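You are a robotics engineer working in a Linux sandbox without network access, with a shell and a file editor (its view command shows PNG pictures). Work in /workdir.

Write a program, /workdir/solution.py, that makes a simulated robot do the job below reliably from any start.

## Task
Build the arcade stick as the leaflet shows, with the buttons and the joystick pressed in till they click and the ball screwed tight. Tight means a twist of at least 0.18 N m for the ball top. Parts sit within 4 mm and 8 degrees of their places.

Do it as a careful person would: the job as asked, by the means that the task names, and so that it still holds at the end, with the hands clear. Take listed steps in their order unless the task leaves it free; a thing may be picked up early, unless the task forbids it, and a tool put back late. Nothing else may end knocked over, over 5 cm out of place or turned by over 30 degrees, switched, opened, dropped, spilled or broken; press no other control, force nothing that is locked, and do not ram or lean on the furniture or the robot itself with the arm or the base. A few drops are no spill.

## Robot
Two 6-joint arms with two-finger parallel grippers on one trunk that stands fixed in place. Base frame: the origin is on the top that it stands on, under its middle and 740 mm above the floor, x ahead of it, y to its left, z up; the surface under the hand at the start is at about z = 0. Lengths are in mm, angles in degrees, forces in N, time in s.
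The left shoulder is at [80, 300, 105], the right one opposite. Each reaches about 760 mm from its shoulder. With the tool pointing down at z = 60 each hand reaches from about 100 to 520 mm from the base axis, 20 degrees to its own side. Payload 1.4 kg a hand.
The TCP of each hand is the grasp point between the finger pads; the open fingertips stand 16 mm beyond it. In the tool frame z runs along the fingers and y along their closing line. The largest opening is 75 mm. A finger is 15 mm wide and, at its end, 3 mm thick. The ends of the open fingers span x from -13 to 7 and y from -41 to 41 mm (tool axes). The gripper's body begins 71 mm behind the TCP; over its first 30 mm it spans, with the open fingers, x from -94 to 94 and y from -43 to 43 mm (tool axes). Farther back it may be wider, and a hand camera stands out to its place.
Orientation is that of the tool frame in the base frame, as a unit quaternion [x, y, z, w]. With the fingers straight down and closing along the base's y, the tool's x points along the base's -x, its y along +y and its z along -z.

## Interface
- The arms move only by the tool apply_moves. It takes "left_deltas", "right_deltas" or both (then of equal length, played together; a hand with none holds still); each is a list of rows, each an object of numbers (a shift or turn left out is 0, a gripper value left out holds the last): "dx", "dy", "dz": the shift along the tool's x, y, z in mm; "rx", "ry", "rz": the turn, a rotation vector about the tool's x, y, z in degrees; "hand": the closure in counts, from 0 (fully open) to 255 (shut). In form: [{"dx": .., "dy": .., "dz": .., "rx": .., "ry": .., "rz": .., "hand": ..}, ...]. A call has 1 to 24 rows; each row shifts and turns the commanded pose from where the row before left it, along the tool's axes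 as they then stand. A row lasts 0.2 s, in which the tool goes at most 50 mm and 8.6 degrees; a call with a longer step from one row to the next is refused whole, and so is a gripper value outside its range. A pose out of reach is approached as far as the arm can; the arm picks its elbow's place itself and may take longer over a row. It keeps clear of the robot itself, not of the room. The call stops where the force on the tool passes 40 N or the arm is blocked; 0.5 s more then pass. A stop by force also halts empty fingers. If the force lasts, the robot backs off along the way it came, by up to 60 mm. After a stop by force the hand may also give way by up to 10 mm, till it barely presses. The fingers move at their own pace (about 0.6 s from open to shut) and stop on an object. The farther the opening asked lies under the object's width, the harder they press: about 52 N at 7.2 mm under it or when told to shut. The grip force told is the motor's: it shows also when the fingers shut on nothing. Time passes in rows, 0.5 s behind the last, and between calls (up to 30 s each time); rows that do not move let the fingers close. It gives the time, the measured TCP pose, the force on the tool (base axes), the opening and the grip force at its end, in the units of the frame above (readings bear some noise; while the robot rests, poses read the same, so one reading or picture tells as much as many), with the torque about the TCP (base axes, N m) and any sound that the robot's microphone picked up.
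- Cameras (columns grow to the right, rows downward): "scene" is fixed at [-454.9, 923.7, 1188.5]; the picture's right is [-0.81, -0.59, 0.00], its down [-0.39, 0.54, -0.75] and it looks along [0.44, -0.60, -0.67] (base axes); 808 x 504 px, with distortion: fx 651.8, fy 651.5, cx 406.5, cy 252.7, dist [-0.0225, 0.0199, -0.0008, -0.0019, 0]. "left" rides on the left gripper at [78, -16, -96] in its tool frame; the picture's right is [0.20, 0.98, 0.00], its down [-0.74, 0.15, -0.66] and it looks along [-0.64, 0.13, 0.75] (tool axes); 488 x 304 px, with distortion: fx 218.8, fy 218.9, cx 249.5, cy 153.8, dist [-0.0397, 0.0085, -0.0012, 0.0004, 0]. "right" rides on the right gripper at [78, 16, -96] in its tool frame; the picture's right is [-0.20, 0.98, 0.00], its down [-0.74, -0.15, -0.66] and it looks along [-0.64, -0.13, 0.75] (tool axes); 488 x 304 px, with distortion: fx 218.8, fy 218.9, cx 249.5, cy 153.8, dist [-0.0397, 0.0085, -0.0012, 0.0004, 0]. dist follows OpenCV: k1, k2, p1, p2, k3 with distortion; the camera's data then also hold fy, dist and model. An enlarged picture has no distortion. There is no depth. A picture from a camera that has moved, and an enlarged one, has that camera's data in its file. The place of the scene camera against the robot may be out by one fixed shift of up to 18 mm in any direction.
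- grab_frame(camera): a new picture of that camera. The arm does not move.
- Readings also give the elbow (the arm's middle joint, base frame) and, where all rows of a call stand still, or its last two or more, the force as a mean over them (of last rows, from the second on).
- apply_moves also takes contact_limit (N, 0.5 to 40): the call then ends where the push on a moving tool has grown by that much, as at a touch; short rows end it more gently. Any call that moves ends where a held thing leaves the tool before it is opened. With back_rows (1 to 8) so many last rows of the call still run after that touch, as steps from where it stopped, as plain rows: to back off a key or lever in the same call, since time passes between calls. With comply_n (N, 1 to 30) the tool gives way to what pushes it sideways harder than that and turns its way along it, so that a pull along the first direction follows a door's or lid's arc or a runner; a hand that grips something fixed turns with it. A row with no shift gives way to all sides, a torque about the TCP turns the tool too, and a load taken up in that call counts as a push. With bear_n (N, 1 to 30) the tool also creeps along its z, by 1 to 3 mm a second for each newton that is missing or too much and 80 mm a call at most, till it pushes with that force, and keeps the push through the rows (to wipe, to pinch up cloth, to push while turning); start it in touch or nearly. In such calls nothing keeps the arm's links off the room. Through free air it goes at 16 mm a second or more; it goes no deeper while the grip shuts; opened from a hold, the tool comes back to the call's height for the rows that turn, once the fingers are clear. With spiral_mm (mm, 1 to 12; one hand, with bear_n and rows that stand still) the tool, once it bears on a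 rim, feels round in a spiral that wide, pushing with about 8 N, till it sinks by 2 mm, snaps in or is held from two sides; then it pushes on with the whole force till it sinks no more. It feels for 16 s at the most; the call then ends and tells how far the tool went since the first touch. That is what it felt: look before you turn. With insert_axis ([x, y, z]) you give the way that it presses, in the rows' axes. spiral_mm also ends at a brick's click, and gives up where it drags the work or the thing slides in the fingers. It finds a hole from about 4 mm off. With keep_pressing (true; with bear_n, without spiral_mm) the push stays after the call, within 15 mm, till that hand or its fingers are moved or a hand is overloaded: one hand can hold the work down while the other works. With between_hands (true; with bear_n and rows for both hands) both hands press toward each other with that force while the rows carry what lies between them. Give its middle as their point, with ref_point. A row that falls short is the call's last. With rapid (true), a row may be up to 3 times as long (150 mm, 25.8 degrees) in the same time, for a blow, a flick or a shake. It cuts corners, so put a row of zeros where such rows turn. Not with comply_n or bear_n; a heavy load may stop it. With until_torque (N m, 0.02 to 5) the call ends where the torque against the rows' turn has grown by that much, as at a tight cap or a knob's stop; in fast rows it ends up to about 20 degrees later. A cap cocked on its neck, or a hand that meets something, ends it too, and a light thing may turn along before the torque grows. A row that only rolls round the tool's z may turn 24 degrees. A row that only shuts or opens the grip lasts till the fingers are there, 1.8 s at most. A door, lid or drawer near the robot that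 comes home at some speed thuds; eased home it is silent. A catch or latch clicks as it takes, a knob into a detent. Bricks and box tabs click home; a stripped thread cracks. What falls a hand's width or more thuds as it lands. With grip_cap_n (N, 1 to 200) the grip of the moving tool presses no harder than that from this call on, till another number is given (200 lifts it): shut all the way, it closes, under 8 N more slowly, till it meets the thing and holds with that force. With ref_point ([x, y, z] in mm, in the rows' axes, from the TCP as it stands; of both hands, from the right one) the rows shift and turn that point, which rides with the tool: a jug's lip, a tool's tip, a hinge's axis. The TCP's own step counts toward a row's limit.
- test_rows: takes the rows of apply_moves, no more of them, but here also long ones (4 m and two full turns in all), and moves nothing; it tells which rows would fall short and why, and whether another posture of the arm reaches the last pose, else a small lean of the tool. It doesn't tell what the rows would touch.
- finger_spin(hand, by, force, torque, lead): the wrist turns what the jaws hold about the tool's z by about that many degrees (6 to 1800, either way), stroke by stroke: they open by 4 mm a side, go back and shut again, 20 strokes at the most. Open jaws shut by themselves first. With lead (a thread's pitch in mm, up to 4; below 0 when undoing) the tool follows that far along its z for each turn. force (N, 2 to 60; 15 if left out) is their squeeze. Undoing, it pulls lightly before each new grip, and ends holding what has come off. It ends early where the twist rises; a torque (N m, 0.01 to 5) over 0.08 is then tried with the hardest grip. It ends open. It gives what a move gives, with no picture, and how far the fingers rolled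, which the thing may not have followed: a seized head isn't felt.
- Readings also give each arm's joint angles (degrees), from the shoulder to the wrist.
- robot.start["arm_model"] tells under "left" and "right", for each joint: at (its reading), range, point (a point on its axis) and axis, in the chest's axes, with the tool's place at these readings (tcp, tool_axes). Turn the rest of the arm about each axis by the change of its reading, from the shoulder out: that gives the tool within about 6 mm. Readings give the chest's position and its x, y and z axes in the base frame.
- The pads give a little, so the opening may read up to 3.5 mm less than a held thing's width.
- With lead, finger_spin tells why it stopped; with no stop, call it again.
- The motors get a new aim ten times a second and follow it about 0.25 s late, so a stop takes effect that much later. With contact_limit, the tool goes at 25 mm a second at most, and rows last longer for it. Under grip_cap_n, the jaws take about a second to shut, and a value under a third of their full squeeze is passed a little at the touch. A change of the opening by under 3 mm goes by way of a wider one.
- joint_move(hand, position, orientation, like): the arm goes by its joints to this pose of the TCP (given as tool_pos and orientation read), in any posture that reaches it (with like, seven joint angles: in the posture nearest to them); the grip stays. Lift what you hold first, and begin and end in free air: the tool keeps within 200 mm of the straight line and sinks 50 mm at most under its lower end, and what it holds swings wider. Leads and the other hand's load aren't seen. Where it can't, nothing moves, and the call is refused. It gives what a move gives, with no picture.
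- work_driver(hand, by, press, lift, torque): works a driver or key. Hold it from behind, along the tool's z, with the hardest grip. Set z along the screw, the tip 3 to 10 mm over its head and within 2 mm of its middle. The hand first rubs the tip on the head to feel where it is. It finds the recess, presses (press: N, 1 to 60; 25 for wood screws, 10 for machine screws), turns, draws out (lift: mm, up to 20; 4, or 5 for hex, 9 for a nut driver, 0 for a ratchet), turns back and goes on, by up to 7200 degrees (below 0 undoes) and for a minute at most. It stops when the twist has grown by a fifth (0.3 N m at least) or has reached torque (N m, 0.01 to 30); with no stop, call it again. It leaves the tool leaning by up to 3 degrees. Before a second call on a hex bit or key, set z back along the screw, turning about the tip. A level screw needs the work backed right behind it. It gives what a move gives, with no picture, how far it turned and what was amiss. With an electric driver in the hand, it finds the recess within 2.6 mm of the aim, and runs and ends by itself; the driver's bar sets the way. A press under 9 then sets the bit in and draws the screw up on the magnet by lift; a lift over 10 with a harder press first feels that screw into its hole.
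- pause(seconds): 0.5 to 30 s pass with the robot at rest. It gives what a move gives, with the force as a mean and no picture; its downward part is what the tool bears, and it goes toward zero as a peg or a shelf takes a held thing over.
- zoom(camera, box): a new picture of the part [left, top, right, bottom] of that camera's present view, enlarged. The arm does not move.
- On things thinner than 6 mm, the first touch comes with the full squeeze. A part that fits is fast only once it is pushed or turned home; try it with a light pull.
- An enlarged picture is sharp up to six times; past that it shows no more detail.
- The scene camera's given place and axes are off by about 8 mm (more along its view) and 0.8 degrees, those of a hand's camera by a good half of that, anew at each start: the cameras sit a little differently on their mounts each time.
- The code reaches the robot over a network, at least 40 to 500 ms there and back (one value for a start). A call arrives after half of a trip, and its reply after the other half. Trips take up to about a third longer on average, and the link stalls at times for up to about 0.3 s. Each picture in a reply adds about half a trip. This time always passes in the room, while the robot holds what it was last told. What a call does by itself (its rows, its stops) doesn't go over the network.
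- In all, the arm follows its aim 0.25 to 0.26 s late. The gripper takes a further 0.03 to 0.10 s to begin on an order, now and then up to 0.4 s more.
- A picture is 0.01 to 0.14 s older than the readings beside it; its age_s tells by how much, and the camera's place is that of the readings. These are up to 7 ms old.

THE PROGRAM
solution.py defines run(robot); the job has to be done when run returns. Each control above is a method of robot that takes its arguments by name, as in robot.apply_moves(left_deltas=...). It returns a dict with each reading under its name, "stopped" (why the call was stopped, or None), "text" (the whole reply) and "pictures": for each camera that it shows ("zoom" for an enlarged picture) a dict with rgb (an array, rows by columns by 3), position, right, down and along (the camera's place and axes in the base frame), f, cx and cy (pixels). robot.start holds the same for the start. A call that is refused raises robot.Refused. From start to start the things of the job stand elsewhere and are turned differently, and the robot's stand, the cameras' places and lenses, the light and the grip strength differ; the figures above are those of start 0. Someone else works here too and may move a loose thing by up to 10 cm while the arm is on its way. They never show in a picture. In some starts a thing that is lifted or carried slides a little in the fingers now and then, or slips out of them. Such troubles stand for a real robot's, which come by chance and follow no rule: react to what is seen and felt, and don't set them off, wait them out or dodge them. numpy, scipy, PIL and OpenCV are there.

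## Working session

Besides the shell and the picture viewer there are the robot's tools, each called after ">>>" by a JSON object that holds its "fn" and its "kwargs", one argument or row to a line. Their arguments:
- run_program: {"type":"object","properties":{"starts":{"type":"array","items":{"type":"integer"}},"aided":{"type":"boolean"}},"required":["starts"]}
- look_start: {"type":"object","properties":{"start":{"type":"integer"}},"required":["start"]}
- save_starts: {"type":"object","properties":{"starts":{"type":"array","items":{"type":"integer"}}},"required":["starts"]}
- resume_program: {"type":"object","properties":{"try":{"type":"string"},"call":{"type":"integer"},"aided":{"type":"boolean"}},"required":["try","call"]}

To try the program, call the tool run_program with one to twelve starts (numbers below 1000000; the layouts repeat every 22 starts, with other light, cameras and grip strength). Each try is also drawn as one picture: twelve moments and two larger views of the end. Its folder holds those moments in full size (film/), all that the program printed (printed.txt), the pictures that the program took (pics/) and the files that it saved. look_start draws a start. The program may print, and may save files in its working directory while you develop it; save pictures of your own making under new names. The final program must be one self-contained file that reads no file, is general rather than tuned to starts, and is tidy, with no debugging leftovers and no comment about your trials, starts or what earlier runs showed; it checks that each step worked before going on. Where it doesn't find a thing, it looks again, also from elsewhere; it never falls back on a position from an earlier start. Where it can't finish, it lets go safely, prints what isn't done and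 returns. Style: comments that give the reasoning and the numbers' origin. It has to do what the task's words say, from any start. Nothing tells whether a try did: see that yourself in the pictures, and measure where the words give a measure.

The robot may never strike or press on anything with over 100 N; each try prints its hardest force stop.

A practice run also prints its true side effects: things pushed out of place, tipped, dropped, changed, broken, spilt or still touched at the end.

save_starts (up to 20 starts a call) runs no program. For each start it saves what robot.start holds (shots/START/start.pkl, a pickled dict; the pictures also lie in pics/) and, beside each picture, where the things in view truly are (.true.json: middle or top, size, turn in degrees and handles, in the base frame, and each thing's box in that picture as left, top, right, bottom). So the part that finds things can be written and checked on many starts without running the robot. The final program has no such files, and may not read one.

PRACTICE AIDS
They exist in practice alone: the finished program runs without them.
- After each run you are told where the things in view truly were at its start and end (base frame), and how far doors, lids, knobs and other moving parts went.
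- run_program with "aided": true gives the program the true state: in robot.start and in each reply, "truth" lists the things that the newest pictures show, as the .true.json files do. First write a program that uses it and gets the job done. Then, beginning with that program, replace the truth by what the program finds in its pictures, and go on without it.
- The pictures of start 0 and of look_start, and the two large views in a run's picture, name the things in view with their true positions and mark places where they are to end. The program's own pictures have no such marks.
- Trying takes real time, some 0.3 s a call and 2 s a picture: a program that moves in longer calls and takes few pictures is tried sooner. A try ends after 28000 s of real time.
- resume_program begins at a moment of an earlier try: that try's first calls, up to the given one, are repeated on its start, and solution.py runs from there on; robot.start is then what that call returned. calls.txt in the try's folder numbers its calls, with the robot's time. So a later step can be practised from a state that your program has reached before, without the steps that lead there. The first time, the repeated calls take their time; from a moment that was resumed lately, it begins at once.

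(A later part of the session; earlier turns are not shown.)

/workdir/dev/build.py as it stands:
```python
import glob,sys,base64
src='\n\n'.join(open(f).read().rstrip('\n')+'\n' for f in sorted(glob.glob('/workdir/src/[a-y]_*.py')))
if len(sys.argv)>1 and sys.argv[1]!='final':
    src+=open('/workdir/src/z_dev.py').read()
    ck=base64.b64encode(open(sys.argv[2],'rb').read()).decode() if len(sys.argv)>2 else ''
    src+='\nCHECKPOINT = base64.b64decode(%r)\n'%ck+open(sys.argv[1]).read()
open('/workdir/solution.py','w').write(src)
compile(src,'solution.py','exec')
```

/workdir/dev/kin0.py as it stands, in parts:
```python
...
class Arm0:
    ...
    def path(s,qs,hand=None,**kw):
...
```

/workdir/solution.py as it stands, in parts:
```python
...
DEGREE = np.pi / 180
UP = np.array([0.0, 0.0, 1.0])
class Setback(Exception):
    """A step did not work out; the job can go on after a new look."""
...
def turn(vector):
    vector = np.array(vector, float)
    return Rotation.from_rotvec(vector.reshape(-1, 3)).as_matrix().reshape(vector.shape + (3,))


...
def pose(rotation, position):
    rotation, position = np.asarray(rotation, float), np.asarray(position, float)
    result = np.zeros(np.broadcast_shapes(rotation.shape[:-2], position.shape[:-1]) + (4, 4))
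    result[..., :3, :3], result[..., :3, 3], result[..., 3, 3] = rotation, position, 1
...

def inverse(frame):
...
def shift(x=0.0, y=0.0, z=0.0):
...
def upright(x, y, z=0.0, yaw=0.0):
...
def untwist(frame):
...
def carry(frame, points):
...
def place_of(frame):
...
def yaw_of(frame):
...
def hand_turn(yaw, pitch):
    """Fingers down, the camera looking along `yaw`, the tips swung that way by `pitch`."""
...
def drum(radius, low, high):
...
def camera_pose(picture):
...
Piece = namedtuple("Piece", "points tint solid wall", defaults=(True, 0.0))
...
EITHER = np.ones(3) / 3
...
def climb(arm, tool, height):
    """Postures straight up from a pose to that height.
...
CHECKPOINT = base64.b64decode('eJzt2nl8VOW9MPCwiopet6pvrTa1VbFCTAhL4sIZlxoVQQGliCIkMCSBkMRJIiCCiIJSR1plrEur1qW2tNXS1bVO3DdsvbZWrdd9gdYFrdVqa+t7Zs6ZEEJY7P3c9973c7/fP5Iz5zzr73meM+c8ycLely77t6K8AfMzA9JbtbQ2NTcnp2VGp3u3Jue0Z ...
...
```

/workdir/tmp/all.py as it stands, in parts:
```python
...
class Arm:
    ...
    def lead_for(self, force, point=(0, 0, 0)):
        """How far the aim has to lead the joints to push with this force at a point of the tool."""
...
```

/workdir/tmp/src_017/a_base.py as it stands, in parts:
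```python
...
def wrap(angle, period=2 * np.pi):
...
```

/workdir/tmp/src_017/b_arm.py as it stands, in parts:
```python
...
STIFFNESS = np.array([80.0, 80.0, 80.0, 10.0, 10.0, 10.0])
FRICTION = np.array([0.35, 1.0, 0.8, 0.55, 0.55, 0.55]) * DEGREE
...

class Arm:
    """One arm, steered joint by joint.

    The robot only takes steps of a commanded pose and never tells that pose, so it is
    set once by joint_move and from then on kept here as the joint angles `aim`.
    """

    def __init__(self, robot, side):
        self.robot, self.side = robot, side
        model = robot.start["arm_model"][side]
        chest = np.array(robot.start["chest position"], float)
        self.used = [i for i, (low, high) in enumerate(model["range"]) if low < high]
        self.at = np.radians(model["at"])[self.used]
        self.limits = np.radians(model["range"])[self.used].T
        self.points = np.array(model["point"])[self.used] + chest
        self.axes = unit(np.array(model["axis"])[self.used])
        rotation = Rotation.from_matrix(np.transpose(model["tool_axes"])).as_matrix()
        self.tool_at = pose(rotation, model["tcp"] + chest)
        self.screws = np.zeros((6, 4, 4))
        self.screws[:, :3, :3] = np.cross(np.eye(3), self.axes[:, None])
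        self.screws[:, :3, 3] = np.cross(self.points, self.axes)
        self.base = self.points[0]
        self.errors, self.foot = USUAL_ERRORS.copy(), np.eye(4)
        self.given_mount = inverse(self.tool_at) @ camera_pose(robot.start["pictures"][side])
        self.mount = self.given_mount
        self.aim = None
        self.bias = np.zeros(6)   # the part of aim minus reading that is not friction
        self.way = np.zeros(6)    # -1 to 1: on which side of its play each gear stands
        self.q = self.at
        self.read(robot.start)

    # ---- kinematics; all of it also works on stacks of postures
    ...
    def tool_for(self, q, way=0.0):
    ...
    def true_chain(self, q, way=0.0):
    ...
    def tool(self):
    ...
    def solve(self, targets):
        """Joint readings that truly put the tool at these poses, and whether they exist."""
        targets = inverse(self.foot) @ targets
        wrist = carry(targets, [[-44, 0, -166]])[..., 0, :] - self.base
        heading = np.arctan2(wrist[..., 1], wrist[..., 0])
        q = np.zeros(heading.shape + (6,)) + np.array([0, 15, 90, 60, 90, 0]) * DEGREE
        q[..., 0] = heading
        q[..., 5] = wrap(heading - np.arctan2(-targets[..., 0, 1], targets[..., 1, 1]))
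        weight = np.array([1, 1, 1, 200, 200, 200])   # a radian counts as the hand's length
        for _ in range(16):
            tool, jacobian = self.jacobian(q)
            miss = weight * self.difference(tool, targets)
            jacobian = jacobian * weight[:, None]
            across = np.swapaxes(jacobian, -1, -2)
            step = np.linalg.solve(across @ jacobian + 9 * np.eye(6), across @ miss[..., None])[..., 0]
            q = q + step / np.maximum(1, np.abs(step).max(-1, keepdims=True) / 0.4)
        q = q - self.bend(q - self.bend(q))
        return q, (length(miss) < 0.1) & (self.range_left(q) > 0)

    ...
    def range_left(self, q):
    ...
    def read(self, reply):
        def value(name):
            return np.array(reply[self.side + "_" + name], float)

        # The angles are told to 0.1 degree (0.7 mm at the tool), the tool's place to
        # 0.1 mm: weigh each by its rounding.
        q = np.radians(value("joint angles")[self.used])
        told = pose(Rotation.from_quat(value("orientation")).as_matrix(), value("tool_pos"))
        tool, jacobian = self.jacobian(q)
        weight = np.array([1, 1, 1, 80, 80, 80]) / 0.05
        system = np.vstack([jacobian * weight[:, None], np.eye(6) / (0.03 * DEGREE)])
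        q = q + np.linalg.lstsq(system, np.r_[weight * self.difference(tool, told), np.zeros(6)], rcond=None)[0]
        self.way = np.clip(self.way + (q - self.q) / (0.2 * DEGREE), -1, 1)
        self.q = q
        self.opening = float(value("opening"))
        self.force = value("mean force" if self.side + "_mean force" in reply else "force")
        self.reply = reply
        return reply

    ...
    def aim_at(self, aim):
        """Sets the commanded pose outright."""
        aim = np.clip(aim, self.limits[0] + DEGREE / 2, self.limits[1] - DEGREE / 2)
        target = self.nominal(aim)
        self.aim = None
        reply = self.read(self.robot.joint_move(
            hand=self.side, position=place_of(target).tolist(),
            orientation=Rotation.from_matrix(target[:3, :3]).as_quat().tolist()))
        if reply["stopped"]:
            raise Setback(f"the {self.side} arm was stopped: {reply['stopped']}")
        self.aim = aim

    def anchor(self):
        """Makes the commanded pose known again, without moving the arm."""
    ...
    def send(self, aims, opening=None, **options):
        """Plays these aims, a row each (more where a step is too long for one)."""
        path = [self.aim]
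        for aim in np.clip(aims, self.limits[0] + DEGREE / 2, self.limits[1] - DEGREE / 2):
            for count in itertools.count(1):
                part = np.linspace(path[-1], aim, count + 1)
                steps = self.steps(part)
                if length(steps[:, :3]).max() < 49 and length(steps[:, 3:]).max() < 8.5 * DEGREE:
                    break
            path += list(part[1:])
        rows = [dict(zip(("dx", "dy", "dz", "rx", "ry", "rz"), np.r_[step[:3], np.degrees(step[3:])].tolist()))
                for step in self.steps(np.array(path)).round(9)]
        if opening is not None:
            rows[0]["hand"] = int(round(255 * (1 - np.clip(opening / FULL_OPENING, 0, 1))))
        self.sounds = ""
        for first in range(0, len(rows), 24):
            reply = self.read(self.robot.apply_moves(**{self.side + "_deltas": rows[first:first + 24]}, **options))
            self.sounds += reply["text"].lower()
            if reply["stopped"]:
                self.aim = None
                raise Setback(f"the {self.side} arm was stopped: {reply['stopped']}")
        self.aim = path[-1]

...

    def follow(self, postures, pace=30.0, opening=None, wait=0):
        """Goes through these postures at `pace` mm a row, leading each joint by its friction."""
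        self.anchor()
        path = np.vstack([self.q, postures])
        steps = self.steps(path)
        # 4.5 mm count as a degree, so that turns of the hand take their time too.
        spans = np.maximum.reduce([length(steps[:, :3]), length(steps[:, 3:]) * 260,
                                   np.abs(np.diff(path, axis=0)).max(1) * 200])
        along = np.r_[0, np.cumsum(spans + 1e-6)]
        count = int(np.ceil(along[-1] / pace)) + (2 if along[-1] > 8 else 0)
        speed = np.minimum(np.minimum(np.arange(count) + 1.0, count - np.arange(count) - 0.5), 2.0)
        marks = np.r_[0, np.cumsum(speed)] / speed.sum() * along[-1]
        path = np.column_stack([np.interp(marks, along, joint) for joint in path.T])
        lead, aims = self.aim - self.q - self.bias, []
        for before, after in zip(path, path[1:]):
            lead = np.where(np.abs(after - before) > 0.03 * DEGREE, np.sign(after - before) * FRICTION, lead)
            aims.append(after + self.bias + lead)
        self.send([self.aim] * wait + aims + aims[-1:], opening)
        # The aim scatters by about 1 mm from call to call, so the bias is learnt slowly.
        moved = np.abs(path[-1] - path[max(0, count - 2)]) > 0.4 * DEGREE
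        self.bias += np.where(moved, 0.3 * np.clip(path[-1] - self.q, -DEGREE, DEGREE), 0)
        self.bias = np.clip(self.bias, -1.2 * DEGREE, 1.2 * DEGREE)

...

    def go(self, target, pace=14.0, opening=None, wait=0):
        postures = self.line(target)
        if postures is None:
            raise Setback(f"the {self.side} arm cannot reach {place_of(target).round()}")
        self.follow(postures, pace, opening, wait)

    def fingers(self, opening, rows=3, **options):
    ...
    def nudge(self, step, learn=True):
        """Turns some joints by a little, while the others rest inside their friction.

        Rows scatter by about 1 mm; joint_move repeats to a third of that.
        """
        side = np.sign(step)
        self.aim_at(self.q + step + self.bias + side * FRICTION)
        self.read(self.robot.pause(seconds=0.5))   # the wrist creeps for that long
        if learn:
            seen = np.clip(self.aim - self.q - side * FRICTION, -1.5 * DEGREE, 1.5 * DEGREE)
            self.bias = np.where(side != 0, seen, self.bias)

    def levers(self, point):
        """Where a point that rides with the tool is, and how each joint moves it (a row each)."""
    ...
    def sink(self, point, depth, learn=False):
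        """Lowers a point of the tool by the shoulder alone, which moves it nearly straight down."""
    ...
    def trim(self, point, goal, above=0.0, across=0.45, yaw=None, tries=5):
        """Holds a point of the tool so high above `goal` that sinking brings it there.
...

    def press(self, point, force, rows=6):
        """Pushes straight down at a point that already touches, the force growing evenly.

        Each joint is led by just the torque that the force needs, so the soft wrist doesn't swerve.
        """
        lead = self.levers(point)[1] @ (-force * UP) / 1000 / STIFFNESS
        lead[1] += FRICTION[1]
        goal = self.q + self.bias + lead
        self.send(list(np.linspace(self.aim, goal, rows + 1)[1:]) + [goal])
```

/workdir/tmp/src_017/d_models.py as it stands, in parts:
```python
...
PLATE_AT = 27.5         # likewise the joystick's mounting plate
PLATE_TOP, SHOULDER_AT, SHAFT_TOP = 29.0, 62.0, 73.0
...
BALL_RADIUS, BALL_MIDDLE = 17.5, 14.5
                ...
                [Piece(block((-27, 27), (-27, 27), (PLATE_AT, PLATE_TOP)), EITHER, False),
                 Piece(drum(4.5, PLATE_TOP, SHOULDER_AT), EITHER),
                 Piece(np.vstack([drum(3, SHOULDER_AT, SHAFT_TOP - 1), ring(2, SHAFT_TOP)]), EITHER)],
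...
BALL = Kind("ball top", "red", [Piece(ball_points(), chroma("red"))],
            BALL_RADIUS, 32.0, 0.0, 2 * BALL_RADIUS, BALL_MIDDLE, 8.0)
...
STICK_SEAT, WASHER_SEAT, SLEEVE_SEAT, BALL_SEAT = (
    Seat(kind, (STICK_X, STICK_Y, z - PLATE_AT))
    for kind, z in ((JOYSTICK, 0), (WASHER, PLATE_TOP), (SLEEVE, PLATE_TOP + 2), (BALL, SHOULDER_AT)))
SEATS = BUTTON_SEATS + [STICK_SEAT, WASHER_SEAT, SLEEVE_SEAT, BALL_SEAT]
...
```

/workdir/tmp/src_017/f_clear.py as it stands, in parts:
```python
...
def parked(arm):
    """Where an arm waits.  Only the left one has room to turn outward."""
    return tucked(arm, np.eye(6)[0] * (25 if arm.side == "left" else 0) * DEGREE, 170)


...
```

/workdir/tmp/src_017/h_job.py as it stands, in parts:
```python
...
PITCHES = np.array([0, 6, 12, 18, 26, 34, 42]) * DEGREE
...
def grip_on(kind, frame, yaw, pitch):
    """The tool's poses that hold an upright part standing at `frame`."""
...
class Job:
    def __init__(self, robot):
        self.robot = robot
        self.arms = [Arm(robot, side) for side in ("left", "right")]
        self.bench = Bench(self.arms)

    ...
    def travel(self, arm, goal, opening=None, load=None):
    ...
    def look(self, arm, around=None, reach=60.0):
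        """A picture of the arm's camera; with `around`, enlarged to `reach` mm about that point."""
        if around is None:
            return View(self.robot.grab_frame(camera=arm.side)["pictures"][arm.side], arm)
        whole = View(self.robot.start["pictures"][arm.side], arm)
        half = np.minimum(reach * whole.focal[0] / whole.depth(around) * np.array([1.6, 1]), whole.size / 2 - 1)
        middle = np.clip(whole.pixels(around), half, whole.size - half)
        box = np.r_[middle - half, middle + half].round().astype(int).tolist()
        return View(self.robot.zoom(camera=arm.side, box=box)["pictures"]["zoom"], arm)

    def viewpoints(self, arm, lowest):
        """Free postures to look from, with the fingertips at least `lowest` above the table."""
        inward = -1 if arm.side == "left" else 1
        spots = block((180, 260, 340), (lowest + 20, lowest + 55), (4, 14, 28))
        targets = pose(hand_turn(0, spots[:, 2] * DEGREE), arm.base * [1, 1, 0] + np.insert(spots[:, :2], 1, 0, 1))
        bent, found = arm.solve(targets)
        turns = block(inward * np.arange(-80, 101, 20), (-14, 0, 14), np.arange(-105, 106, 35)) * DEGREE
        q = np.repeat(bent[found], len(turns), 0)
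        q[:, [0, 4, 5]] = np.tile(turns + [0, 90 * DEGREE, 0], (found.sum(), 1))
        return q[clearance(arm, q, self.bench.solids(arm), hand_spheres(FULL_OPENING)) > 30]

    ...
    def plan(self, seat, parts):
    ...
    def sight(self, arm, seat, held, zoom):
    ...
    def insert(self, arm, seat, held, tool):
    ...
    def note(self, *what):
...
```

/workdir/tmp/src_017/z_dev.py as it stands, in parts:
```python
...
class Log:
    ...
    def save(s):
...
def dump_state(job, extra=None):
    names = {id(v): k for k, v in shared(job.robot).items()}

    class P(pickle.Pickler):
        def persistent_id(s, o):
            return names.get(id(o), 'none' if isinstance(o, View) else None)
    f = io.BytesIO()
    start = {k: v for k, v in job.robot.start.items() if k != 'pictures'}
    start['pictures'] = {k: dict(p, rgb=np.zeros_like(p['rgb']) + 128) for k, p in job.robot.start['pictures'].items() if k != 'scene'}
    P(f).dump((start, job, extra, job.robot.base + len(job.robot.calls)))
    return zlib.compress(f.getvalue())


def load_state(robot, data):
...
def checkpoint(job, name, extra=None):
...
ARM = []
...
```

```bash
cd /workdir; python3 - <<'E'
import re
s=open('src/b_arm.py').read()
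s=s.replace('''class Arm:
    """One arm''','''class Link:
    """The robot's controls.  A refusal becomes a Setback, and sounds are kept till they are cleared."""

    def __init__(self, robot):
        self.robot, self.start, self.heard = robot, robot.start, ""

    def call(self, control, **arguments):
        try:
            reply = getattr(self.robot, control)(**arguments)
        except self.robot.Refused as refusal:
            raise Setback(f"{control} was refused: {refusal}") from None
        self.heard += f" {reply.get('heard') or ''}"
        return reply


class Arm:
    """One arm''')
s=s.replace('''    def __init__(self, robot, side):
        self.robot, self.side = robot, side
        model = robot.start["arm_model"][side]
        chest = np.array(robot.start["chest position"], float)''','''    def __init__(self, link, side):
        self.link, self.side = link, side
        model = link.start["arm_model"][side]
        chest = np.array(link.start["chest position"], float)''')
s=s.replace('camera_pose(robot.start["pictures"][side])','camera_pose(link.start["pictures"][side])').replace('self.read(robot.start)','self.read(link.start)')
s=s.replace('''        self.force = value("mean force" if self.side + "_mean force" in reply else "force")
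        self.reply = reply
        return reply''','''        self.force = value("mean force" if self.side + "_mean force" in reply else "force")
        self.torque = value("torque")
        return reply''')
s=s.replace('''self.read(self.robot.joint_move(
            hand=self.side,''','''self.read(self.link.call(
            "joint_move", hand=self.side,''')
s=s.replace('''        self.sounds = ""
        for first in range(0, len(rows), 24):
            reply = self.read(self.robot.apply_moves(**{self.side + "_deltas": rows[first:first + 24]}, **options))
            self.sounds += reply["text"].lower()
            if reply["stopped"]:
                self.aim = None
                raise Setback(f"the {self.side} arm was stopped: {reply['stopped']}")
        self.aim = path[-1]''','''        self.aim = None
        for first in range(0, len(rows), 24):
            reply = self.read(self.link.call("apply_moves", **{self.side + "_deltas": rows[first:first + 24]}, **options))
            if reply["stopped"]:
                raise Setback(f"the {self.side} arm was stopped: {reply['stopped']}")
        self.aim = path[-1]''')
s=s.replace('self.read(self.robot.pause(seconds=0.5))','self.read(self.link.call("pause", seconds=0.5))')
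s=s.replace('''    def follow(self, postures, pace=30.0, opening=None, wait=0):
        """Goes through these postures at `pace` mm a row, leading each joint by its friction."""''','''    def follow(self, postures, pace=30.0, opening=None, wait=0, free=True, **options):
        """Goes through these postures at `pace` mm a row, leading each joint by its friction.

        It first waits so many rows for the fingers.  Only a `free` move tells about the bias.
        """''')
s=s.replace('''        lead, aims = self.aim - self.q - self.bias, []''','''        lead, aims = np.clip(self.aim - self.q - self.bias, -FRICTION, FRICTION), []''')
s=s.replace('''        self.send([self.aim] * wait + aims + aims[-1:], opening)
''','''        self.send([self.aim] * wait + aims + aims[-1:], opening, **options)
''')
s=s.replace('''        moved = np.abs(path[-1] - path[max(0, count - 2)]) > 0.4 * DEGREE
''','''        moved = free & (np.abs(path[-1] - path[max(0, count - 2)]) > 0.4 * DEGREE)
''')
s=s.replace('''    def go(self, target, pace=14.0, opening=None, wait=0):''','''    def go(self, target, pace=14.0, opening=None, wait=0, free=True):''').replace("self.follow(postures, pace, opening, wait)","self.follow(postures, pace, opening, wait, free)")
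i=s.index('    def press(self')
s=s[:i]+'''    def lead_for(self, point, force, torque=np.zeros(3)):
        """How far the aim has to lead each joint for a point of the tool to push and twist so hard.

        Led by just that, the soft wrist doesn't swerve.
        """
        axes = self.true_chain(self.q, self.way)[1]
        return (self.levers(point)[1] @ force / 1000 + axes @ torque) / STIFFNESS

    def press(self, point, force, rows=3):
        """Pushes straight down at a point that already touches, the force growing evenly."""
        self.anchor()
        goal = self.q + self.bias + self.lead_for(point, -force * UP) + np.eye(6)[1] * FRICTION
        self.send(list(np.linspace(self.aim, goal, rows + 1)[1:]) + [goal])

    def rub(self, point, heading, down=4.0, sideways=2.5):
        """Bears lightly on a rim and draws a point of the tool to and fro, by the wrist."""
        self.anchor()
        middle = self.q + self.bias + self.lead_for(point, -down * UP) + np.eye(6)[1] * FRICTION
        side = self.lead_for(point, turn(heading * UP)[:, 0] * sideways)
        side[3:5] += FRICTION[3:5] * side[3:5] / np.abs(side[3:5]).max()
        self.send([middle + share * side for share in (0.5, 1, 1, 0.3, -0.2, -0.6, -1, -1, 0, 0)])
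'''
open('src/b_arm.py','w').write(s)
s=open('src/h_job.py').read()
s=s.replace('''        self.robot = robot
        self.arms = [Arm(robot, side) for side in ("left", "right")]''','''        self.link = Link(robot)
        self.arms = [Arm(self.link, side) for side in ("left", "right")]''')
s=s.replace('self.robot.grab_frame(camera=arm.side)','self.link.call("grab_frame", camera=arm.side)').replace('self.robot.zoom(camera=arm.side, box=box)','self.link.call("zoom", camera=arm.side, box=box)').replace('self.robot.start','self.link.start')
open('src/h_job.py','w').write(s)
s=open('src/z_dev.py').read()
s=s.replace('job.robot','job.link.robot').replace('self.robot.','self.link.robot.')
open('src/z_dev.py','w').write(s)
s=open('src/d_models.py').read()
s=s.replace('''                 Piece(drum(4.5, PLATE_TOP, SHOULDER_AT), EITHER),''','''                 Piece(drum(4.5, PLATE_TOP, SHOULDER_AT), EITHER),''')
open('src/d_models.py','w').write(s)
E
cat > dev/m3.py <<'E'
def old_state(robot):
    old, extra = load_state(robot, CHECKPOINT)
    job = Job(robot)
    for a, o in zip(job.arms, old.arms):
        a.__dict__.update({k: v for k, v in o.__dict__.items() if k != 'robot'})
    job.bench.__dict__.update({k: v for k, v in old.bench.__dict__.items() if k != 'arms'})
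    return job

def tell(job, arm, name, what=''):
    r = job.link.call('grab_frame', camera=arm.side)
    for t in r.get('truth', []):
        if name in t['name'] or 'case' in t['name']:
            print('      true', what, t['name'], t['centre'], t['yaw'], t['tilt'], t['foot_top_z'])

def insert2(job, arm, seat, held, tool):
    kind = seat.kind
    entry = SHAFT_TOP - PLATE_AT - seat.place[2]
    rim = entry if kind is BALL else SHOULDER_AT - PLATE_AT - seat.place[2]
    home = upright(*seat.place, yaw_of(inverse(job.bench.case @ shift(*seat.place)) @ tool @ held))
    job.travel(arm, climb(arm, tool, tool[2, 3] + entry + 20)[-1], load=(kind, held))
    held, case = job.sight(arm, seat, held, False)
    job.bench.case = case
    arm.go(case @ home @ shift(z=entry + 5) @ inverse(held), 8.0)
    def offset(): return untwist(inverse(case @ home) @ arm.tool @ held)
    held, case = job.sight(arm, seat, held, True)
    job.note('seen', offset())
    arm.trim(place_of(held), place_of(case @ home @ shift(z=rim) @ shift(*OFF)), entry + 3.5 - rim, across=0.8)
    job.note('trimmed', offset())
    arm.sink(place_of(held), offset()[2] - rim + 8); job.note('sunk', offset())
    tell(job, arm, kind.name)
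    for k in range(6):
        if offset()[2] < rim - 4.5: break
        arm.rub(place_of(held), k * 67.5 * DEGREE); job.note('rubbed', offset())
    tell(job, arm, kind.name)
    if kind is not BALL:
        arm.go(shift(z=max(rim - 14 - offset()[2], -8)) @ arm.tool, 4.0, free=False); job.note('down', offset())
    arm.go(shift(z=25 if kind is not BALL else 2) @ arm.tool, 8.0, kind.width + 16, 3)
    tell(job, arm, kind.name, 'let go')
    return case @ home

def screw(job, arm, home):
    frame = home @ shift(z=3)
    yaws = np.arange(180, -181, -5) * DEGREE + arm.q[0] * -1
    best = (0,)
    for pitch in PITCHES:
        rot = hand_turn(yaws, np.full(len(yaws), pitch))
        tools = pose(rot, place_of(frame) + BALL_MIDDLE * UP - rot[..., 2] * 4)
        q, ok = arm.solve(tools)
        ok &= (arm.range_left(q) > 3 * DEGREE) & (q[:, 2] > 30 * DEGREE)
        idx = np.flatnonzero(ok)
        runs = np.split(idx, np.flatnonzero(np.diff(idx) > 1) + 1)
        r = max(runs, key=len)
        print('pitch', round(pitch / DEGREE), len(r) * 5)
        if len(r) - pitch / DEGREE * 0.4 > best[0]: best = (len(r) - pitch / DEGREE * 0.4, tools[r], q[r])
    _, tools, q = best
    def offset(): return np.r_[carry(arm.tool, [[0, 0, 4]])[0] - place_of(frame) - BALL_MIDDLE * UP, 0, 0, yaw_of(arm.tool)]
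    def show(t): job.note(t, offset(), 'T', arm.torque, 'lag', (arm.aim - arm.q - arm.bias) / DEGREE, 'open', arm.opening)
    k = np.abs(q - arm.q).sum(1).argmin()
    arm.follow(q[k::-1], 40.0)
    for stroke in range(14):
        show('start')
        arm.fingers(0, 5, grip_cap_n=12)
        arm.follow(q, 36.0, free=False); show('turned')
        tell(job, arm, 'ball')
        if abs(arm.torque[2]) > 0.2: break
        arm.follow(q[::-1], 40.0, 58, 3)
    arm.follow(q[::-1][:len(q) // 2], 40.0, 58, 3)
    arm.fingers(0, 5, grip_cap_n=200); show('firm')
    for torque in (0.1, 0.2, 0.2, 0.3, 0.3, 0.3, 0.4, 0.4, 0.4, 0.5, 0.5, 0.5, 0.6, 0.6, 0.7, 0.7, 0.8, 0.8, 1.0, 1.0, 1.2, 1.2, 1.5, 1.5):
        lead = arm.lead_for([0, 0, 4], np.zeros(3), -torque * UP)
        lead[5] += np.sign(lead[5]) * FRICTION[5]
        arm.aim_at(arm.q + arm.bias + lead); arm.read(job.link.call('pause', seconds=0.5)); show(f'twist {torque}')
        if 'crack' in job.link.heard: break
        if torque in (0.4, 0.8): tell(job, arm, 'ball')
    tell(job, arm, 'ball')
    arm.aim_at(arm.q + arm.bias)
    arm.go(shift(z=30) @ arm.tool, 8.0, 60, 3)

OFF = (1.0, 0.5, 0)
def run(robot):
    robot = Log(robot)
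    try:
        job = old_state(robot); b = job.bench
        for seat in SEATS[b.filled:]:
            cost, arm, part, take, put = job.plan(seat, [p for p in b.loose if p.kind is seat.kind])
            ARM[:] = [arm]; print('---', seat.kind.name, arm.side)
            held = job.take(arm, part, take)
            home = insert2(job, arm, seat, held, put)
            b.filled += 1
            checkpoint(job, 'seat', home)
        screw(job, arm, home)
    except Exception:
        traceback.print_exc(file=sys.stdout)
    finally:
        robot.save()
E
python3 dev/build.py dev/m3.py runs/017_start1/ck_0386_seat.bin
cat > dev/fake.py <<'E'
"""Ideal robot without pictures' content: joints follow their aim through friction; for catching slips of the pen."""
import sys,types,pickle,numpy as np
def load(path='/workdir/solution.py'):
    m=types.ModuleType('sol'); sys.modules['sol']=m; g=m.__dict__
    exec(compile(open(path).read(),path,'exec'),g); return g
E
python3 - <<'E'
import sys; sys.path.insert(0,'/workdir/dev')
from fake import *
g=load()
class R:
    class Refused(Exception): pass
    start=pickle.load(open('/workdir/shots/1/start.pkl','rb'))
r=g['Log'](R()); job=g['old_state'](r); print(job.bench.filled,[p.kind.name for p in job.bench.loose]); a=job.arms[0]
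print(a.lead_for([0,0,4],np.zeros(3),-0.3*g['UP'])/g['DEGREE'])
E
```

```text
11 ['dust washer', 'shaft sleeve', 'ball top']
[ 0.21 -0.   -0.   -0.03 -0.17 -1.71]
```

```bash
cd /workdir; python3 - <<'E'
import pickle,numpy as np
for k in (1,8,18):
  s=pickle.load(open(f'shots/{k}/start.pkl','rb'))
  for side in('left','right'):
    m=s['arm_model'][side]; print(k,side,m['at'],np.round(m['axis'],1).tolist(),m['range'][0],s[side+'_tool_pos'])
E
```

```text
1 left [0.56, 24.69, 0.0, 76.18, 79.43, 89.41, 0.68] [[0.0, 0.0, -1.0], [0.0, 1.0, 0.0], [0.0, 0.0, 0.0], [0.0, 1.0, 0.0], [0.0, 1.0, 0.0], [1.0, -0.0, -0.0], [0.0, 0.0, 1.0]] [-148.0, 173.0] [397.0, 294.5, 117.5]
1 right [0.52, 25.39, 0.0, 73.54, 81.58, 89.27, 0.7] [[0.0, 0.0, 1.0], [-0.0, 1.0, 0.0], [0.0, 0.0, 0.0], [-0.0, 1.0, 0.0], [-0.0, 1.0, 0.0], [-1.0, -0.0, 0.0], [-0.0, 0.0, -1.0]] [-148.0, 173.0] [398.4, -294.4, 124.8]
8 left [0.54, 24.87, 0.0, 74.36, 81.12, 89.25, 0.72] [[0.0, 0.0, -1.0], [0.0, 1.0, 0.0], [0.0, 0.0, 0.0], [0.0, 1.0, 0.0], [0.0, 1.0, 0.0], [1.0, -0.0, -0.0], [0.0, 0.0, 1.0]] [-148.0, 173.0] [396.9, 294.3, 124.4]
8 right [-58.9, 1.89, 0.0, 102.87, 75.97, 90.46, -58.47] [[0.0, 0.0, 1.0], [0.9, 0.5, 0.0], [0.0, 0.0, 0.0], [0.9, 0.5, 0.0], [0.9, 0.5, 0.0], [-0.5, 0.9, 0.0], [-0.0, 0.0, -1.0]] [-148.0, 173.0] [158.5, -538.2, 124.8]
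18 left [0.43, 24.73, 0.0, 76.14, 79.3, 89.41, 0.74] [[0.0, 0.0, -1.0], [0.0, 1.0, 0.0], [0.0, 0.0, 0.0], [0.0, 1.0, 0.0], [0.0, 1.0, 0.0], [1.0, -0.0, -0.0], [0.0, 0.0, 1.0]] [-148.0, 173.0] [397.7, 295.2, 117.5]
18 right [-78.44, 16.13, 0.0, 86.42, 77.14, 90.12, -77.62] [[0.0, 0.0, 1.0], [1.0, 0.2, 0.0], [0.0, 0.0, 0.0], [1.0, 0.2, 0.0], [1.0, 0.2, 0.0], [-0.2, 1.0, -0.0], [-0.0, -0.0, -1.0]] [-148.0, 173.0] [85.3, -639.3, 123.7]
```

```bash
cd /workdir; python3 - <<'E'
s=open('src/b_arm.py').read()
s=s.replace('''        self.base = self.points[0]
''','''        self.base = self.points[0]
        self.sense = np.sign(self.axes[0, 2])   # the arms are mirrored: joint 1 counts inward on both
''')
s=s.replace('''        q[..., 0] = heading
        q[..., 5] = wrap(heading''','''        q[..., 0] = self.sense * heading
        q[..., 5] = self.sense * wrap(heading''')
open('src/b_arm.py','w').write(s)
s=open('src/f_clear.py').read()
s=s.replace('(25 if arm.side == "left" else 0)','(-20 if arm.side == "left" else 0)')
open('src/f_clear.py','w').write(s)
s=open('src/h_job.py').read()
s=s.replace('''        inward = -1 if arm.side == "left" else 1
''','').replace('inward * np.arange(-80, 101, 20)','np.arange(-80, 101, 20)')
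open('src/h_job.py','w').write(s)
s=open('dev/m3.py').read()
s=s.replace("arm.q[0] * -1","arm.q[0] * arm.sense")
open('dev/m3.py','w').write(s)
E
python3 dev/build.py dev/m3.py runs/017_start1/ck_0386_seat.bin
python3 - <<'E'
import sys; sys.path.insert(0,'/workdir/dev')
from fake import *
g=load(); globals().update({k:v for k,v in g.items() if not k.startswith('__')})
class R:
    class Refused(Exception): pass
    start=pickle.load(open('/workdir/shots/1/start.pkl','rb'))
r=Log(R()); job=old_state(r); b=job.bench
for a in job.arms:
    print(place_of(a.tool_for(parked(a))))
    q=np.random.uniform([-60,0,60,40,70,-100],[100,40,110,80,110,100],(500,6))*DEGREE
    s,f=a.solve(a.tool_for(q)); print(f.mean(), np.abs(s-q)[f].max()/DEGREE)
for seat in SEATS[11:]:
    print(job.plan(seat,[p for p in b.loose if p.kind is seat.kind])[:2])
# dry run of screw with a perfect arm
a=job.arms[0]
def call(control,**k): return dict(stopped=None)
job.link.call=call
def read(reply): return reply
a.read=read; a.torque=np.zeros(3)
_send=a.send
def send(aims,opening=None,**o):
    _send(aims,opening,**o); a.q=a.aim-a.bias
a.send=send
import io,contextlib
f=io.StringIO()
with contextlib.redirect_stdout(f):
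    a.q=a.solve(grip_on(BALL,b.case@shift(*BALL_SEAT.place),0.,0.1))[0]; a.aim=a.q
    a.rub([0,0,5],1.0)
    screw(job,a,b.case@shift(*BALL_SEAT.place))
print(f.getvalue()[:900])
E
```

```text
[221.2  354.62 175.02]
1.0 7.856683803857622e-05
[ 229.9  -302.56  175.01]
1.0 0.00021406604232884028
(np.float64(3.4123566054287164), <sol.Arm object at 0x7fbe8e3cae90>)
(np.float64(1.8097663488047622), <sol.Arm object at 0x7fbe8e3cae90>)
(np.float64(0.8690317211403662), <sol.Arm object at 0x7fbe8e3cae90>)Traceback (most recent call last):
  File "<stdin>", line 29, in <module>
  File "/workdir/solution.py", line 1514, in screw
    arm.go(shift(z=30) @ arm.tool, 8.0, 60, 3)
    ~~~~~~^^^^^^^^^^^^^^^^^^^^^^^^^^^^^^^^^^^^
  File "/workdir/solution.py", line 363, in go
    raise Setback(f"the {self.side} arm cannot reach {place_of(target).round()}")
sol.Setback: the left arm cannot reach [313.  61. 135.]
```

```bash
cd /workdir; sed -i 's/    arm.go(shift(z=30) @ arm.tool, 8.0, 60, 3)/    arm.follow(climb(arm, arm.tool, arm.tool[2, 3] + 40), 8.0, 60, 3)/; s/    arm.go(shift(z=25 if kind is not BALL else 2) @ arm.tool, 8.0, kind.width + 16, 3)/    arm.follow(climb(arm, arm.tool, arm.tool[2, 3] + (25 if kind is not BALL else 2)), 8.0, kind.width + 16, 3)/' dev/m3.py; python3 dev/build.py dev/m3.py runs/017_start1/ck_0386_seat.bin
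```

```text
(no output)
```

>>> {"fn": "resume_program", "kwargs": {
  "try": "017_start1",
  "call": 386,
  "aided": true
}}

```text
start 1: the program ran to its end; ended at 1059 s after 126 calls; force stops 0; side effects: stick ball is still touched; picture: runs/018_start1/film.png
truly, at the start (base frame, mm): arcade stick case middle [325.0, -27.0, 26.0], turned -89.0 degrees; dust washer middle [271.0, 185.0, 15.0], turned -100.0 degrees; shaft sleeve middle [202.0, -115.0, 16.0], turned -12.0 degrees; joystick unit middle [464.0, 199.0, 37.0], turned -131.0 degrees; ball top middle [113.0, 170.0, 16.0], turned 3.0 degrees; red arcade button middle [477.0, -5.0, 15.0], turned -49.0 degrees; yellow arcade button middle [264.0, -240.0, 15.0], turned 35.0 degrees; green arcade button middle [323.0, -270.0, 15.0], turned 97.0 degrees; blue arcade button middle [471.0, -268.0, 15.0], turned 3.0 degrees; green arcade button middle [206.0, -342.0, 15.0], turned -6.0 degrees; blue arcade button middle [413.0, -243.0, 15.0], turned 156.0 degrees; red arcade button middle [479.0, -126.0, 15.0], turned 96.0 degrees; yellow arcade button middle [426.0, -356.0, 15.0], turned -169.0 degrees; small orange button middle [145.0, -28.0, 15.0], turned 26.0 degrees; small purple button middle [488.0, 67.0, 15.0], turned -170.0 degrees; boot stick middle [367.0, 319.0, 29.0], turned -90.0 degrees
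truly, at the end (base frame, mm): arcade stick case middle [326.0, -27.0, 26.0], turned -89.0 degrees; dust washer middle [315.0, 61.0, 55.0], turned -55.0 degrees; shaft sleeve middle [314.0, 61.0, 72.0], turned 114.0 degrees; joystick unit middle [314.0, 61.0, 61.0], turned -179.0 degrees; ball top middle [314.0, 61.0, 103.0], turned -51.0 degrees; red arcade button middle [291.0, -96.0, 45.0], turned -45.0 degrees; yellow arcade button middle [334.0, -53.0, 45.0], turned 90.0 degrees; green arcade button middle [335.0, -95.0, 45.0], turned 136.0 degrees; blue arcade button middle [290.0, -54.0, 45.0], turned -13.0 degrees; green arcade button middle [277.0, -12.0, 45.0], turned 14.0 degrees; blue arcade button middle [323.0, -138.0, 45.0], turned -149.0 degrees; red arcade button middle [321.0, -12.0, 45.0], turned 91.0 degrees; yellow arcade button middle [279.0, -138.0, 45.0], turned -134.0 degrees; small orange button middle [386.0, -53.0, 45.0], turned 61.0 degrees; small purple button middle [387.0, -95.0, 45.0], turned 166.0 degrees; washer rest middle [271.0, 185.0, 7.0], turned -100.0 degrees
] open 33.1 F [-0.1 -3.3  0.1]
      true  arcade stick case [325.0, -27.0, 26.0] -89.0 0 [0.0, 52.0]
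      true  ball top [314.0, 61.0, 105.0] 4.0 0 [89.0, 121.0]
 967.6 [489] start [   2.79    3.43    0.25    0.      0.   -101.74] T [0.04 0.03 0.02] lag [ 1.14 -0.84  0.66 -0.33  0.3   0.95] open 58.0 F [ 2.2 -1.6  0.6]
 979.5 [492] turned [-2.07 -0.17 -0.32  0.    0.   23.98] T [-0.14 -0.1   0.09] lag [-0.04 -0.79  0.7  -0.6   1.   -1.07] open 32.8 F [-1.7 -2.7  1.2]
      true  arcade stick case [325.0, -27.0, 26.0] -89.0 0 [0.0, 52.0]
      true  ball top [314.0, 61.0, 104.0] 130.0 0 [88.0, 120.0]
 994.8 [496] start [   4.08    3.37    0.66    0.      0.   -102.01] T [-0.03  0.08 -0.02] lag [ 1.23 -1.11  1.06 -0.63  0.3   1.31] open 57.7 F [ 3.2 -1.1  0.6]
1006.7 [499] turned [-2.09  0.04  0.26  0.    0.   23.99] T [-0.15 -0.09  0.04] lag [ 0.02 -0.6   0.6  -0.53  1.08 -1.03] open 33.1 F [-0.3 -1.7  1.9]
      true  arcade stick case [325.0, -27.0, 26.0] -89.0 0 [0.0, 52.0]
      true  ball top [314.0, 61.0, 104.0] -105.0 0 [88.0, 120.0]
1022.0 [503] start [   4.62    3.5     1.14    0.      0.   -101.55] T [ 0.02  0.05 -0.03] lag [ 1.3  -1.16  1.21 -0.84  0.3   1.12] open 58.1 F [ 3.  -1.2  0.2]
1033.9 [506] turned [-2.41 -0.18 -0.56  0.    0.   23.78] T [-0.1  -0.09  0.06] lag [ 0.1  -0.79  0.71 -0.7   1.35 -0.73] open 33.4 F [-0.7 -2.8  0.6]
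      true  arcade stick case [326.0, -27.0, 26.0] -89.0 0 [0.0, 52.0]
      true  ball top [314.0, 61.0, 103.0] 19.0 0 [87.0, 119.0]
1049.3 [510] start [   4.68    3.63    1.23    0.      0.   -101.52] T [-0.03  0.04 -0.04] lag [ 1.3  -1.11  1.14 -0.76  0.37  1.15] open 58.3 F [ 3.1 -1.3  1.4]
   [512] apply_moves: stopped in row 23 (left hand): the held thing left the tool; the commanded pose is now the measured one
Traceback (most recent call last):
  File "solution.py", line 1528, in run
    screw(job, arm, home)
    ~~~~~^^^^^^^^^^^^^^^^
  File "solution.py", line 1500, in screw
    arm.follow(q, 36.0, free=False); show('turned')
    ~~~~~~~~~~^^^^^^^^^^^^^^^^^^^^^
  File "solution.py", line 346, in follow
    self.send([self.aim] * wait + aims + aims[-1:], opening, **options)
    ~~~~~~~~~^^^^^^^^^^^^^^^^^^^^^^^^^^^^^^^^^^^^^^^^^^^^^^^^^^^^^^^^^^
  File "solution.py", line 319, in send
    raise Setback(f"the {self.side} arm was stopped: {reply['stopped']}")
<run_path>.Setback: the left arm was stopped: stopped in row 23 (left hand): the held thing left the tool; the commanded pose is now the measured one
```

```bash
cd /workdir; cut -c1-190 runs/018_start1/printed.txt | grep -v "stick case" | head -90
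```

```text
--- dust washer left
 690.4 [388] part support 1.00 n 48 moved [-0.08  1.34 -0.92  0.04  0.13 -0.  ]
 700.6 [392] held support 0.98 n 41 moved [ 1.75  0.6   0.57  0.68 -0.69  0.  ]
 700.6 [392] case support 0.93 n 412 moved [-0.61 -0.06 -0.83  0.29 -0.21 -0.12]
 703.4 [394] held support 0.86 n 51 moved [-0.28 -0.04  0.37  0.05  0.14 -0.  ]
 703.4 [394] case support 0.96 n 420 moved [ 0.73  0.24  1.15 -0.13  0.14  0.25]
 703.4 [394] seen [-0.19  1.06 50.19  0.25 -0.01 -0.03] F [ 3. -1.  1.]
 706.6 [396] trimmed [ 1.47  0.29 48.07 -0.21 -0.1  -0.05] F [-1.55  1.45 -0.51]
 709.2 [398] sunk [ 0.19  0.13 30.24 -1.41  2.98 -0.02] F [-2.05  1.72  3.11]
      true  dust washer [314.0, 60.0, 87.0] -57.0 7 [83.0, 92.0]
 712.7 [400] rubbed [-0.17  0.36 27.9  -1.52  3.42 -0.01] F [-1.5  1.1  3.3]
      true  dust washer [313.0, 60.0, 86.0] -54.0 27 [74.0, 97.0]
 715.5 [402] down [-0.63  0.8  21.22 -1.42  3.49  0.31] F [-0.2 -0.7  0.5]
      true let go dust washer [314.0, 61.0, 55.0] -54.0 0 [54.0, 56.0]
--- shaft sleeve left
 728.3 [407] part support 0.71 n 22 moved [-0.2   1.38 -0.76  0.09  0.12  0.  ]
 742.5 [413] held support 1.00 n 20 moved [-0.59  0.35 -1.91  0.14  0.31 -0.01]
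 742.5 [413] case support 0.88 n 397 moved [ 1.07  0.97  1.32 -0.11  0.27  0.14]
 745.1 [415] held support 1.00 n 32 moved [ 0.05  0.17 -0.08  0.72  1.06 -0.03]
 745.1 [415] case support 0.84 n 594 moved [-0.35  0.21 -0.19 -0.02  0.12  0.07]
 745.1 [415] seen [-0.48  0.1  45.57  1.07 -1.19 -0.11] F [ 3.3 -2.3  1.1]
 748.3 [417] trimmed [ 0.32  0.52 45.22  1.12 -1.42 -0.1 ] F [ 0.11 -0.19 -0.52]
 751.0 [419] sunk [ 1.04  0.8  29.59  2.59 -3.86 -0.15] F [-1.89  1.45  3.27]
      true  shaft sleeve [313.0, 62.0, 103.0] 108.0 3 [87.0, 119.0]
 754.5 [421] rubbed [ 0.94  0.86 29.48  2.61 -3.88 -0.14] F [-0.8  1.   2.9]
 757.4 [422] rubbed [ 0.97  0.69 29.47  2.6  -3.87 -0.15] F [-1.2  0.3  4.8]
 760.3 [423] rubbed [ 0.92  0.69 29.46  2.59 -3.87 -0.15] F [0.  0.1 4.5]
 763.2 [424] rubbed [ 0.86  0.68 29.45  2.6  -3.86 -0.06] F [-1.4  1.5  3.6]
 766.3 [425] rubbed [ 0.86  0.67 29.45  2.63 -3.84 -0.08] F [0.9 0.1 6.6]
 769.2 [426] rubbed [ 0.74  0.79 29.44  2.63 -3.84 -0.07] F [-0.5  0.7  5.4]
      true  shaft sleeve [314.0, 62.0, 103.0] 109.0 3 [87.0, 119.0]
 771.3 [428] down [ 0.44  1.09 29.38  2.14 -3.1   0.09] F [ 2.8 -2.2  5.2]
      true let go shaft sleeve [314.0, 61.0, 72.0] 114.0 0 [56.0, 87.0]
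--- ball top left
 778.5 [432] part support 0.98 n 43 moved [ 2.11  1.63 -4.23  0.01  0.   -0.  ]
 787.9 [436] held support 0.91 n 32 moved [ 1.44 -0.99 -1.77  0.26  0.31 -0.01]
 787.9 [436] case support 0.92 n 402 moved [-0.66  0.02  0.    0.04  0.27  0.01]
 790.5 [438] held support 0.83 n 45 moved [-0.81  0.63  1.5   0.12  0.16 -0.  ]
 790.5 [438] case support 0.85 n 529 moved [-0.04 -0.79  0.51 -0.2  -0.31 -0.17]
 790.5 [438] seen [-0.31  1.89 16.04  0.08  0.4   0.36] F [ 2.9 -1.4 -0.1]
 793.8 [440] trimmed [ 0.77  0.99 14.95 -0.24  0.41  0.3 ] F [-1.74  1.57 -0.66]
 796.3 [442] sunk [0.61 1.06 4.4  0.2  2.15 0.49] F [-2.07  1.31  0.53]
      true  ball top [314.0, 61.0, 109.0] -29.0 0 [93.0, 125.0]
      true  ball top [314.0, 61.0, 109.0] -29.0 0 [93.0, 125.0]
      true let go ball top [314.0, 61.0, 109.0] -29.0 0 [93.0, 125.0]
pitch 0 240
pitch 6 230
pitch 12 225
pitch 18 215
pitch 26 195
pitch 34 185
pitch 42 175
 804.8 [447] start [   0.64   -1.89    0.99    0.      0.   -102.35] T [ 0.06  0.01 -0.01] lag [ 0.3  -1.19  1.21 -0.71 -0.54  0.79] open 51.1 F [ 2.5 -1.7  1.2]
 816.4 [450] turned [ 1.91  1.62 -0.5   0.    0.   23.95] T [-0.2  -0.14  0.05] lag [-0.19 -1.32  1.08 -0.72  0.36 -1.18] open 32.6 F [ 0.1 -0.1 -0.6]
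      true  ball top [314.0, 61.0, 108.0] 98.0 0 [92.0, 124.0]
 831.6 [454] start [   0.94   -0.06    0.72    0.      0.   -101.9 ] T [ 0.01  0.04 -0.02] lag [ 0.5  -1.05  0.97 -0.63 -0.41  0.69] open 57.6 F [ 3.3 -1.2  0.3]
 843.5 [457] turned [ 1.33  1.46 -0.29  0.    0.   23.58] T [-0.13 -0.05  0.06] lag [-0.28 -1.09  0.83 -0.57  0.34 -0.9 ] open 32.8 F [ 1.5 -2.2  1.1]
      true  ball top [314.0, 61.0, 108.0] -138.0 0 [92.0, 124.0]
 858.6 [461] start [   0.94   -0.3     0.34    0.      0.   -102.18] T [-0.01 -0.01  0.  ] lag [ 0.48 -1.27  1.2  -0.91 -0.42  0.86] open 57.8 F [ 2.9 -2.1  1.2]
 870.5 [464] turned [ 0.86  1.28 -0.57  0.    0.   23.52] T [-0.16 -0.08  0.07] lag [-0.28 -0.69  0.27 -0.04  0.42 -0.86] open 33.2 F [-0.2 -2.5 -0.3]
      true  ball top [314.0, 61.0, 107.0] -13.0 0 [91.0, 123.0]
 885.7 [468] start [   0.05    0.49    0.45    0.      0.   -102.23] T [ 0.05 -0.01 -0.05] lag [ 0.63 -0.97  0.83 -0.61 -0.41  0.94] open 58.2 F [ 2.5 -0.8  1.3]
 897.8 [471] turned [ 0.34  1.16 -0.93  0.    0.   23.46] T [-0.18 -0.07  0.1 ] lag [-0.29 -0.52 -0.01  0.2   0.64 -0.8 ] open 33.5 F [-0.9 -2.1  0.5]
      true  ball top [314.0, 61.0, 106.0] 112.0 0 [90.0, 122.0]
 913.1 [475] start [   0.8     2.85   -0.58    0.      0.   -102.12] T [ 0.01  0.02 -0.03] lag [ 0.87 -0.84  0.53 -0.37  0.32  1.03] open 57.5 F [ 1.9 -1.1  1.9]
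 925.1 [478] turned [-1.77  0.1  -1.69  0.    0.   23.66] T [0.08 0.04 0.01] lag [-0.04 -0.8   0.38 -0.32  0.84 -0.75] open 33.4 F [ 1.9 -2.7  0.8]
      true  ball top [314.0, 61.0, 106.0] -123.0 0 [90.0, 122.0]
 940.3 [482] start [   2.19    3.44    0.16    0.      0.   -102.17] T [-0.01  0.01 -0.02] lag [ 1.09 -0.85  0.67 -0.38  0.29  1.22] open 58.3 F [ 1.5 -0.6  0.7]
 952.3 [485] turned [-2.35 -0.17 -1.08  0.    0.   24.08] T [-0.14 -0.06  0.03] lag [-0.14 -0.83  0.57 -0.49  0.88 -1.28] open 33.1 F [-0.1 -3.3  0.1]
      true  ball top [314.0, 61.0, 105.0] 4.0 0 [89.0, 121.0]
 967.6 [489] start [   2.79    3.43    0.25    0.      0.   -101.74] T [0.04 0.03 0.02] lag [ 1.14 -0.84  0.66 -0.33  0.3   0.95] open 58.0 F [ 2.2 -1.6  0.6]
 979.5 [492] turned [-2.07 -0.17 -0.32  0.    0.   23.98] T [-0.14 -0.1   0.09] lag [-0.04 -0.79  0.7  -0.6   1.   -1.07] open 32.8 F [-1.7 -2.7  1.2]
      true  ball top [314.0, 61.0, 104.0] 130.0 0 [88.0, 120.0]
 994.8 [496] start [   4.08    3.37    0.66    0.      0.   -102.01] T [-0.03  0.08 -0.02] lag [ 1.23 -1.11  1.06 -0.63  0.3   1.31] open 57.7 F [ 3.2 -1.1  0.6]
1006.7 [499] turned [-2.09  0.04  0.26  0.    0.   23.99] T [-0.15 -0.09  0.04] lag [ 0.02 -0.6   0.6  -0.53  1.08 -1.03] open 33.1 F [-0.3 -1.7  1.9]
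      true  ball top [314.0, 61.0, 104.0] -105.0 0 [88.0, 120.0]
1022.0 [503] start [   4.62    3.5     1.14    0.      0.   -101.55] T [ 0.02  0.05 -0.03] lag [ 1.3  -1.16  1.21 -0.84  0.3   1.12] open 58.1 F [ 3.  -1.2  0.2]
1033.9 [506] turned [-2.41 -0.18 -0.56  0.    0.   23.78] T [-0.1  -0.09  0.06] lag [ 0.1  -0.79  0.71 -0.7   1.35 -0.73] open 33.4 F [-0.7 -2.8  0.6]
      true  ball top [314.0, 61.0, 103.0] 19.0 0 [87.0, 119.0]
1049.3 [510] start [   4.68    3.63    1.23    0.      0.   -101.52] T [-0.03  0.04 -0.04] lag [ 1.3  -1.11  1.14 -0.76  0.37  1.15] open 58.3 F [ 3.1 -1.3  1.4]
   [512] apply_moves: stopped in row 23 (left hand): the held thing left the tool; the commanded pose is now the measured one
Traceback (most recent call last):
  File "solution.py", line 1528, in run
    screw(job, arm, home)
    ~~~~~^^^^^^^^^^^^^^^^
  File "solution.py", line 1500, in screw
    arm.follow(q, 36.0, free=False); show('turned')
    ~~~~~~~~~~^^^^^^^^^^^^^^^^^^^^^
  File "solution.py", line 346, in follow
    self.send([self.aim] * wait + aims + aims[-1:], opening, **options)
```

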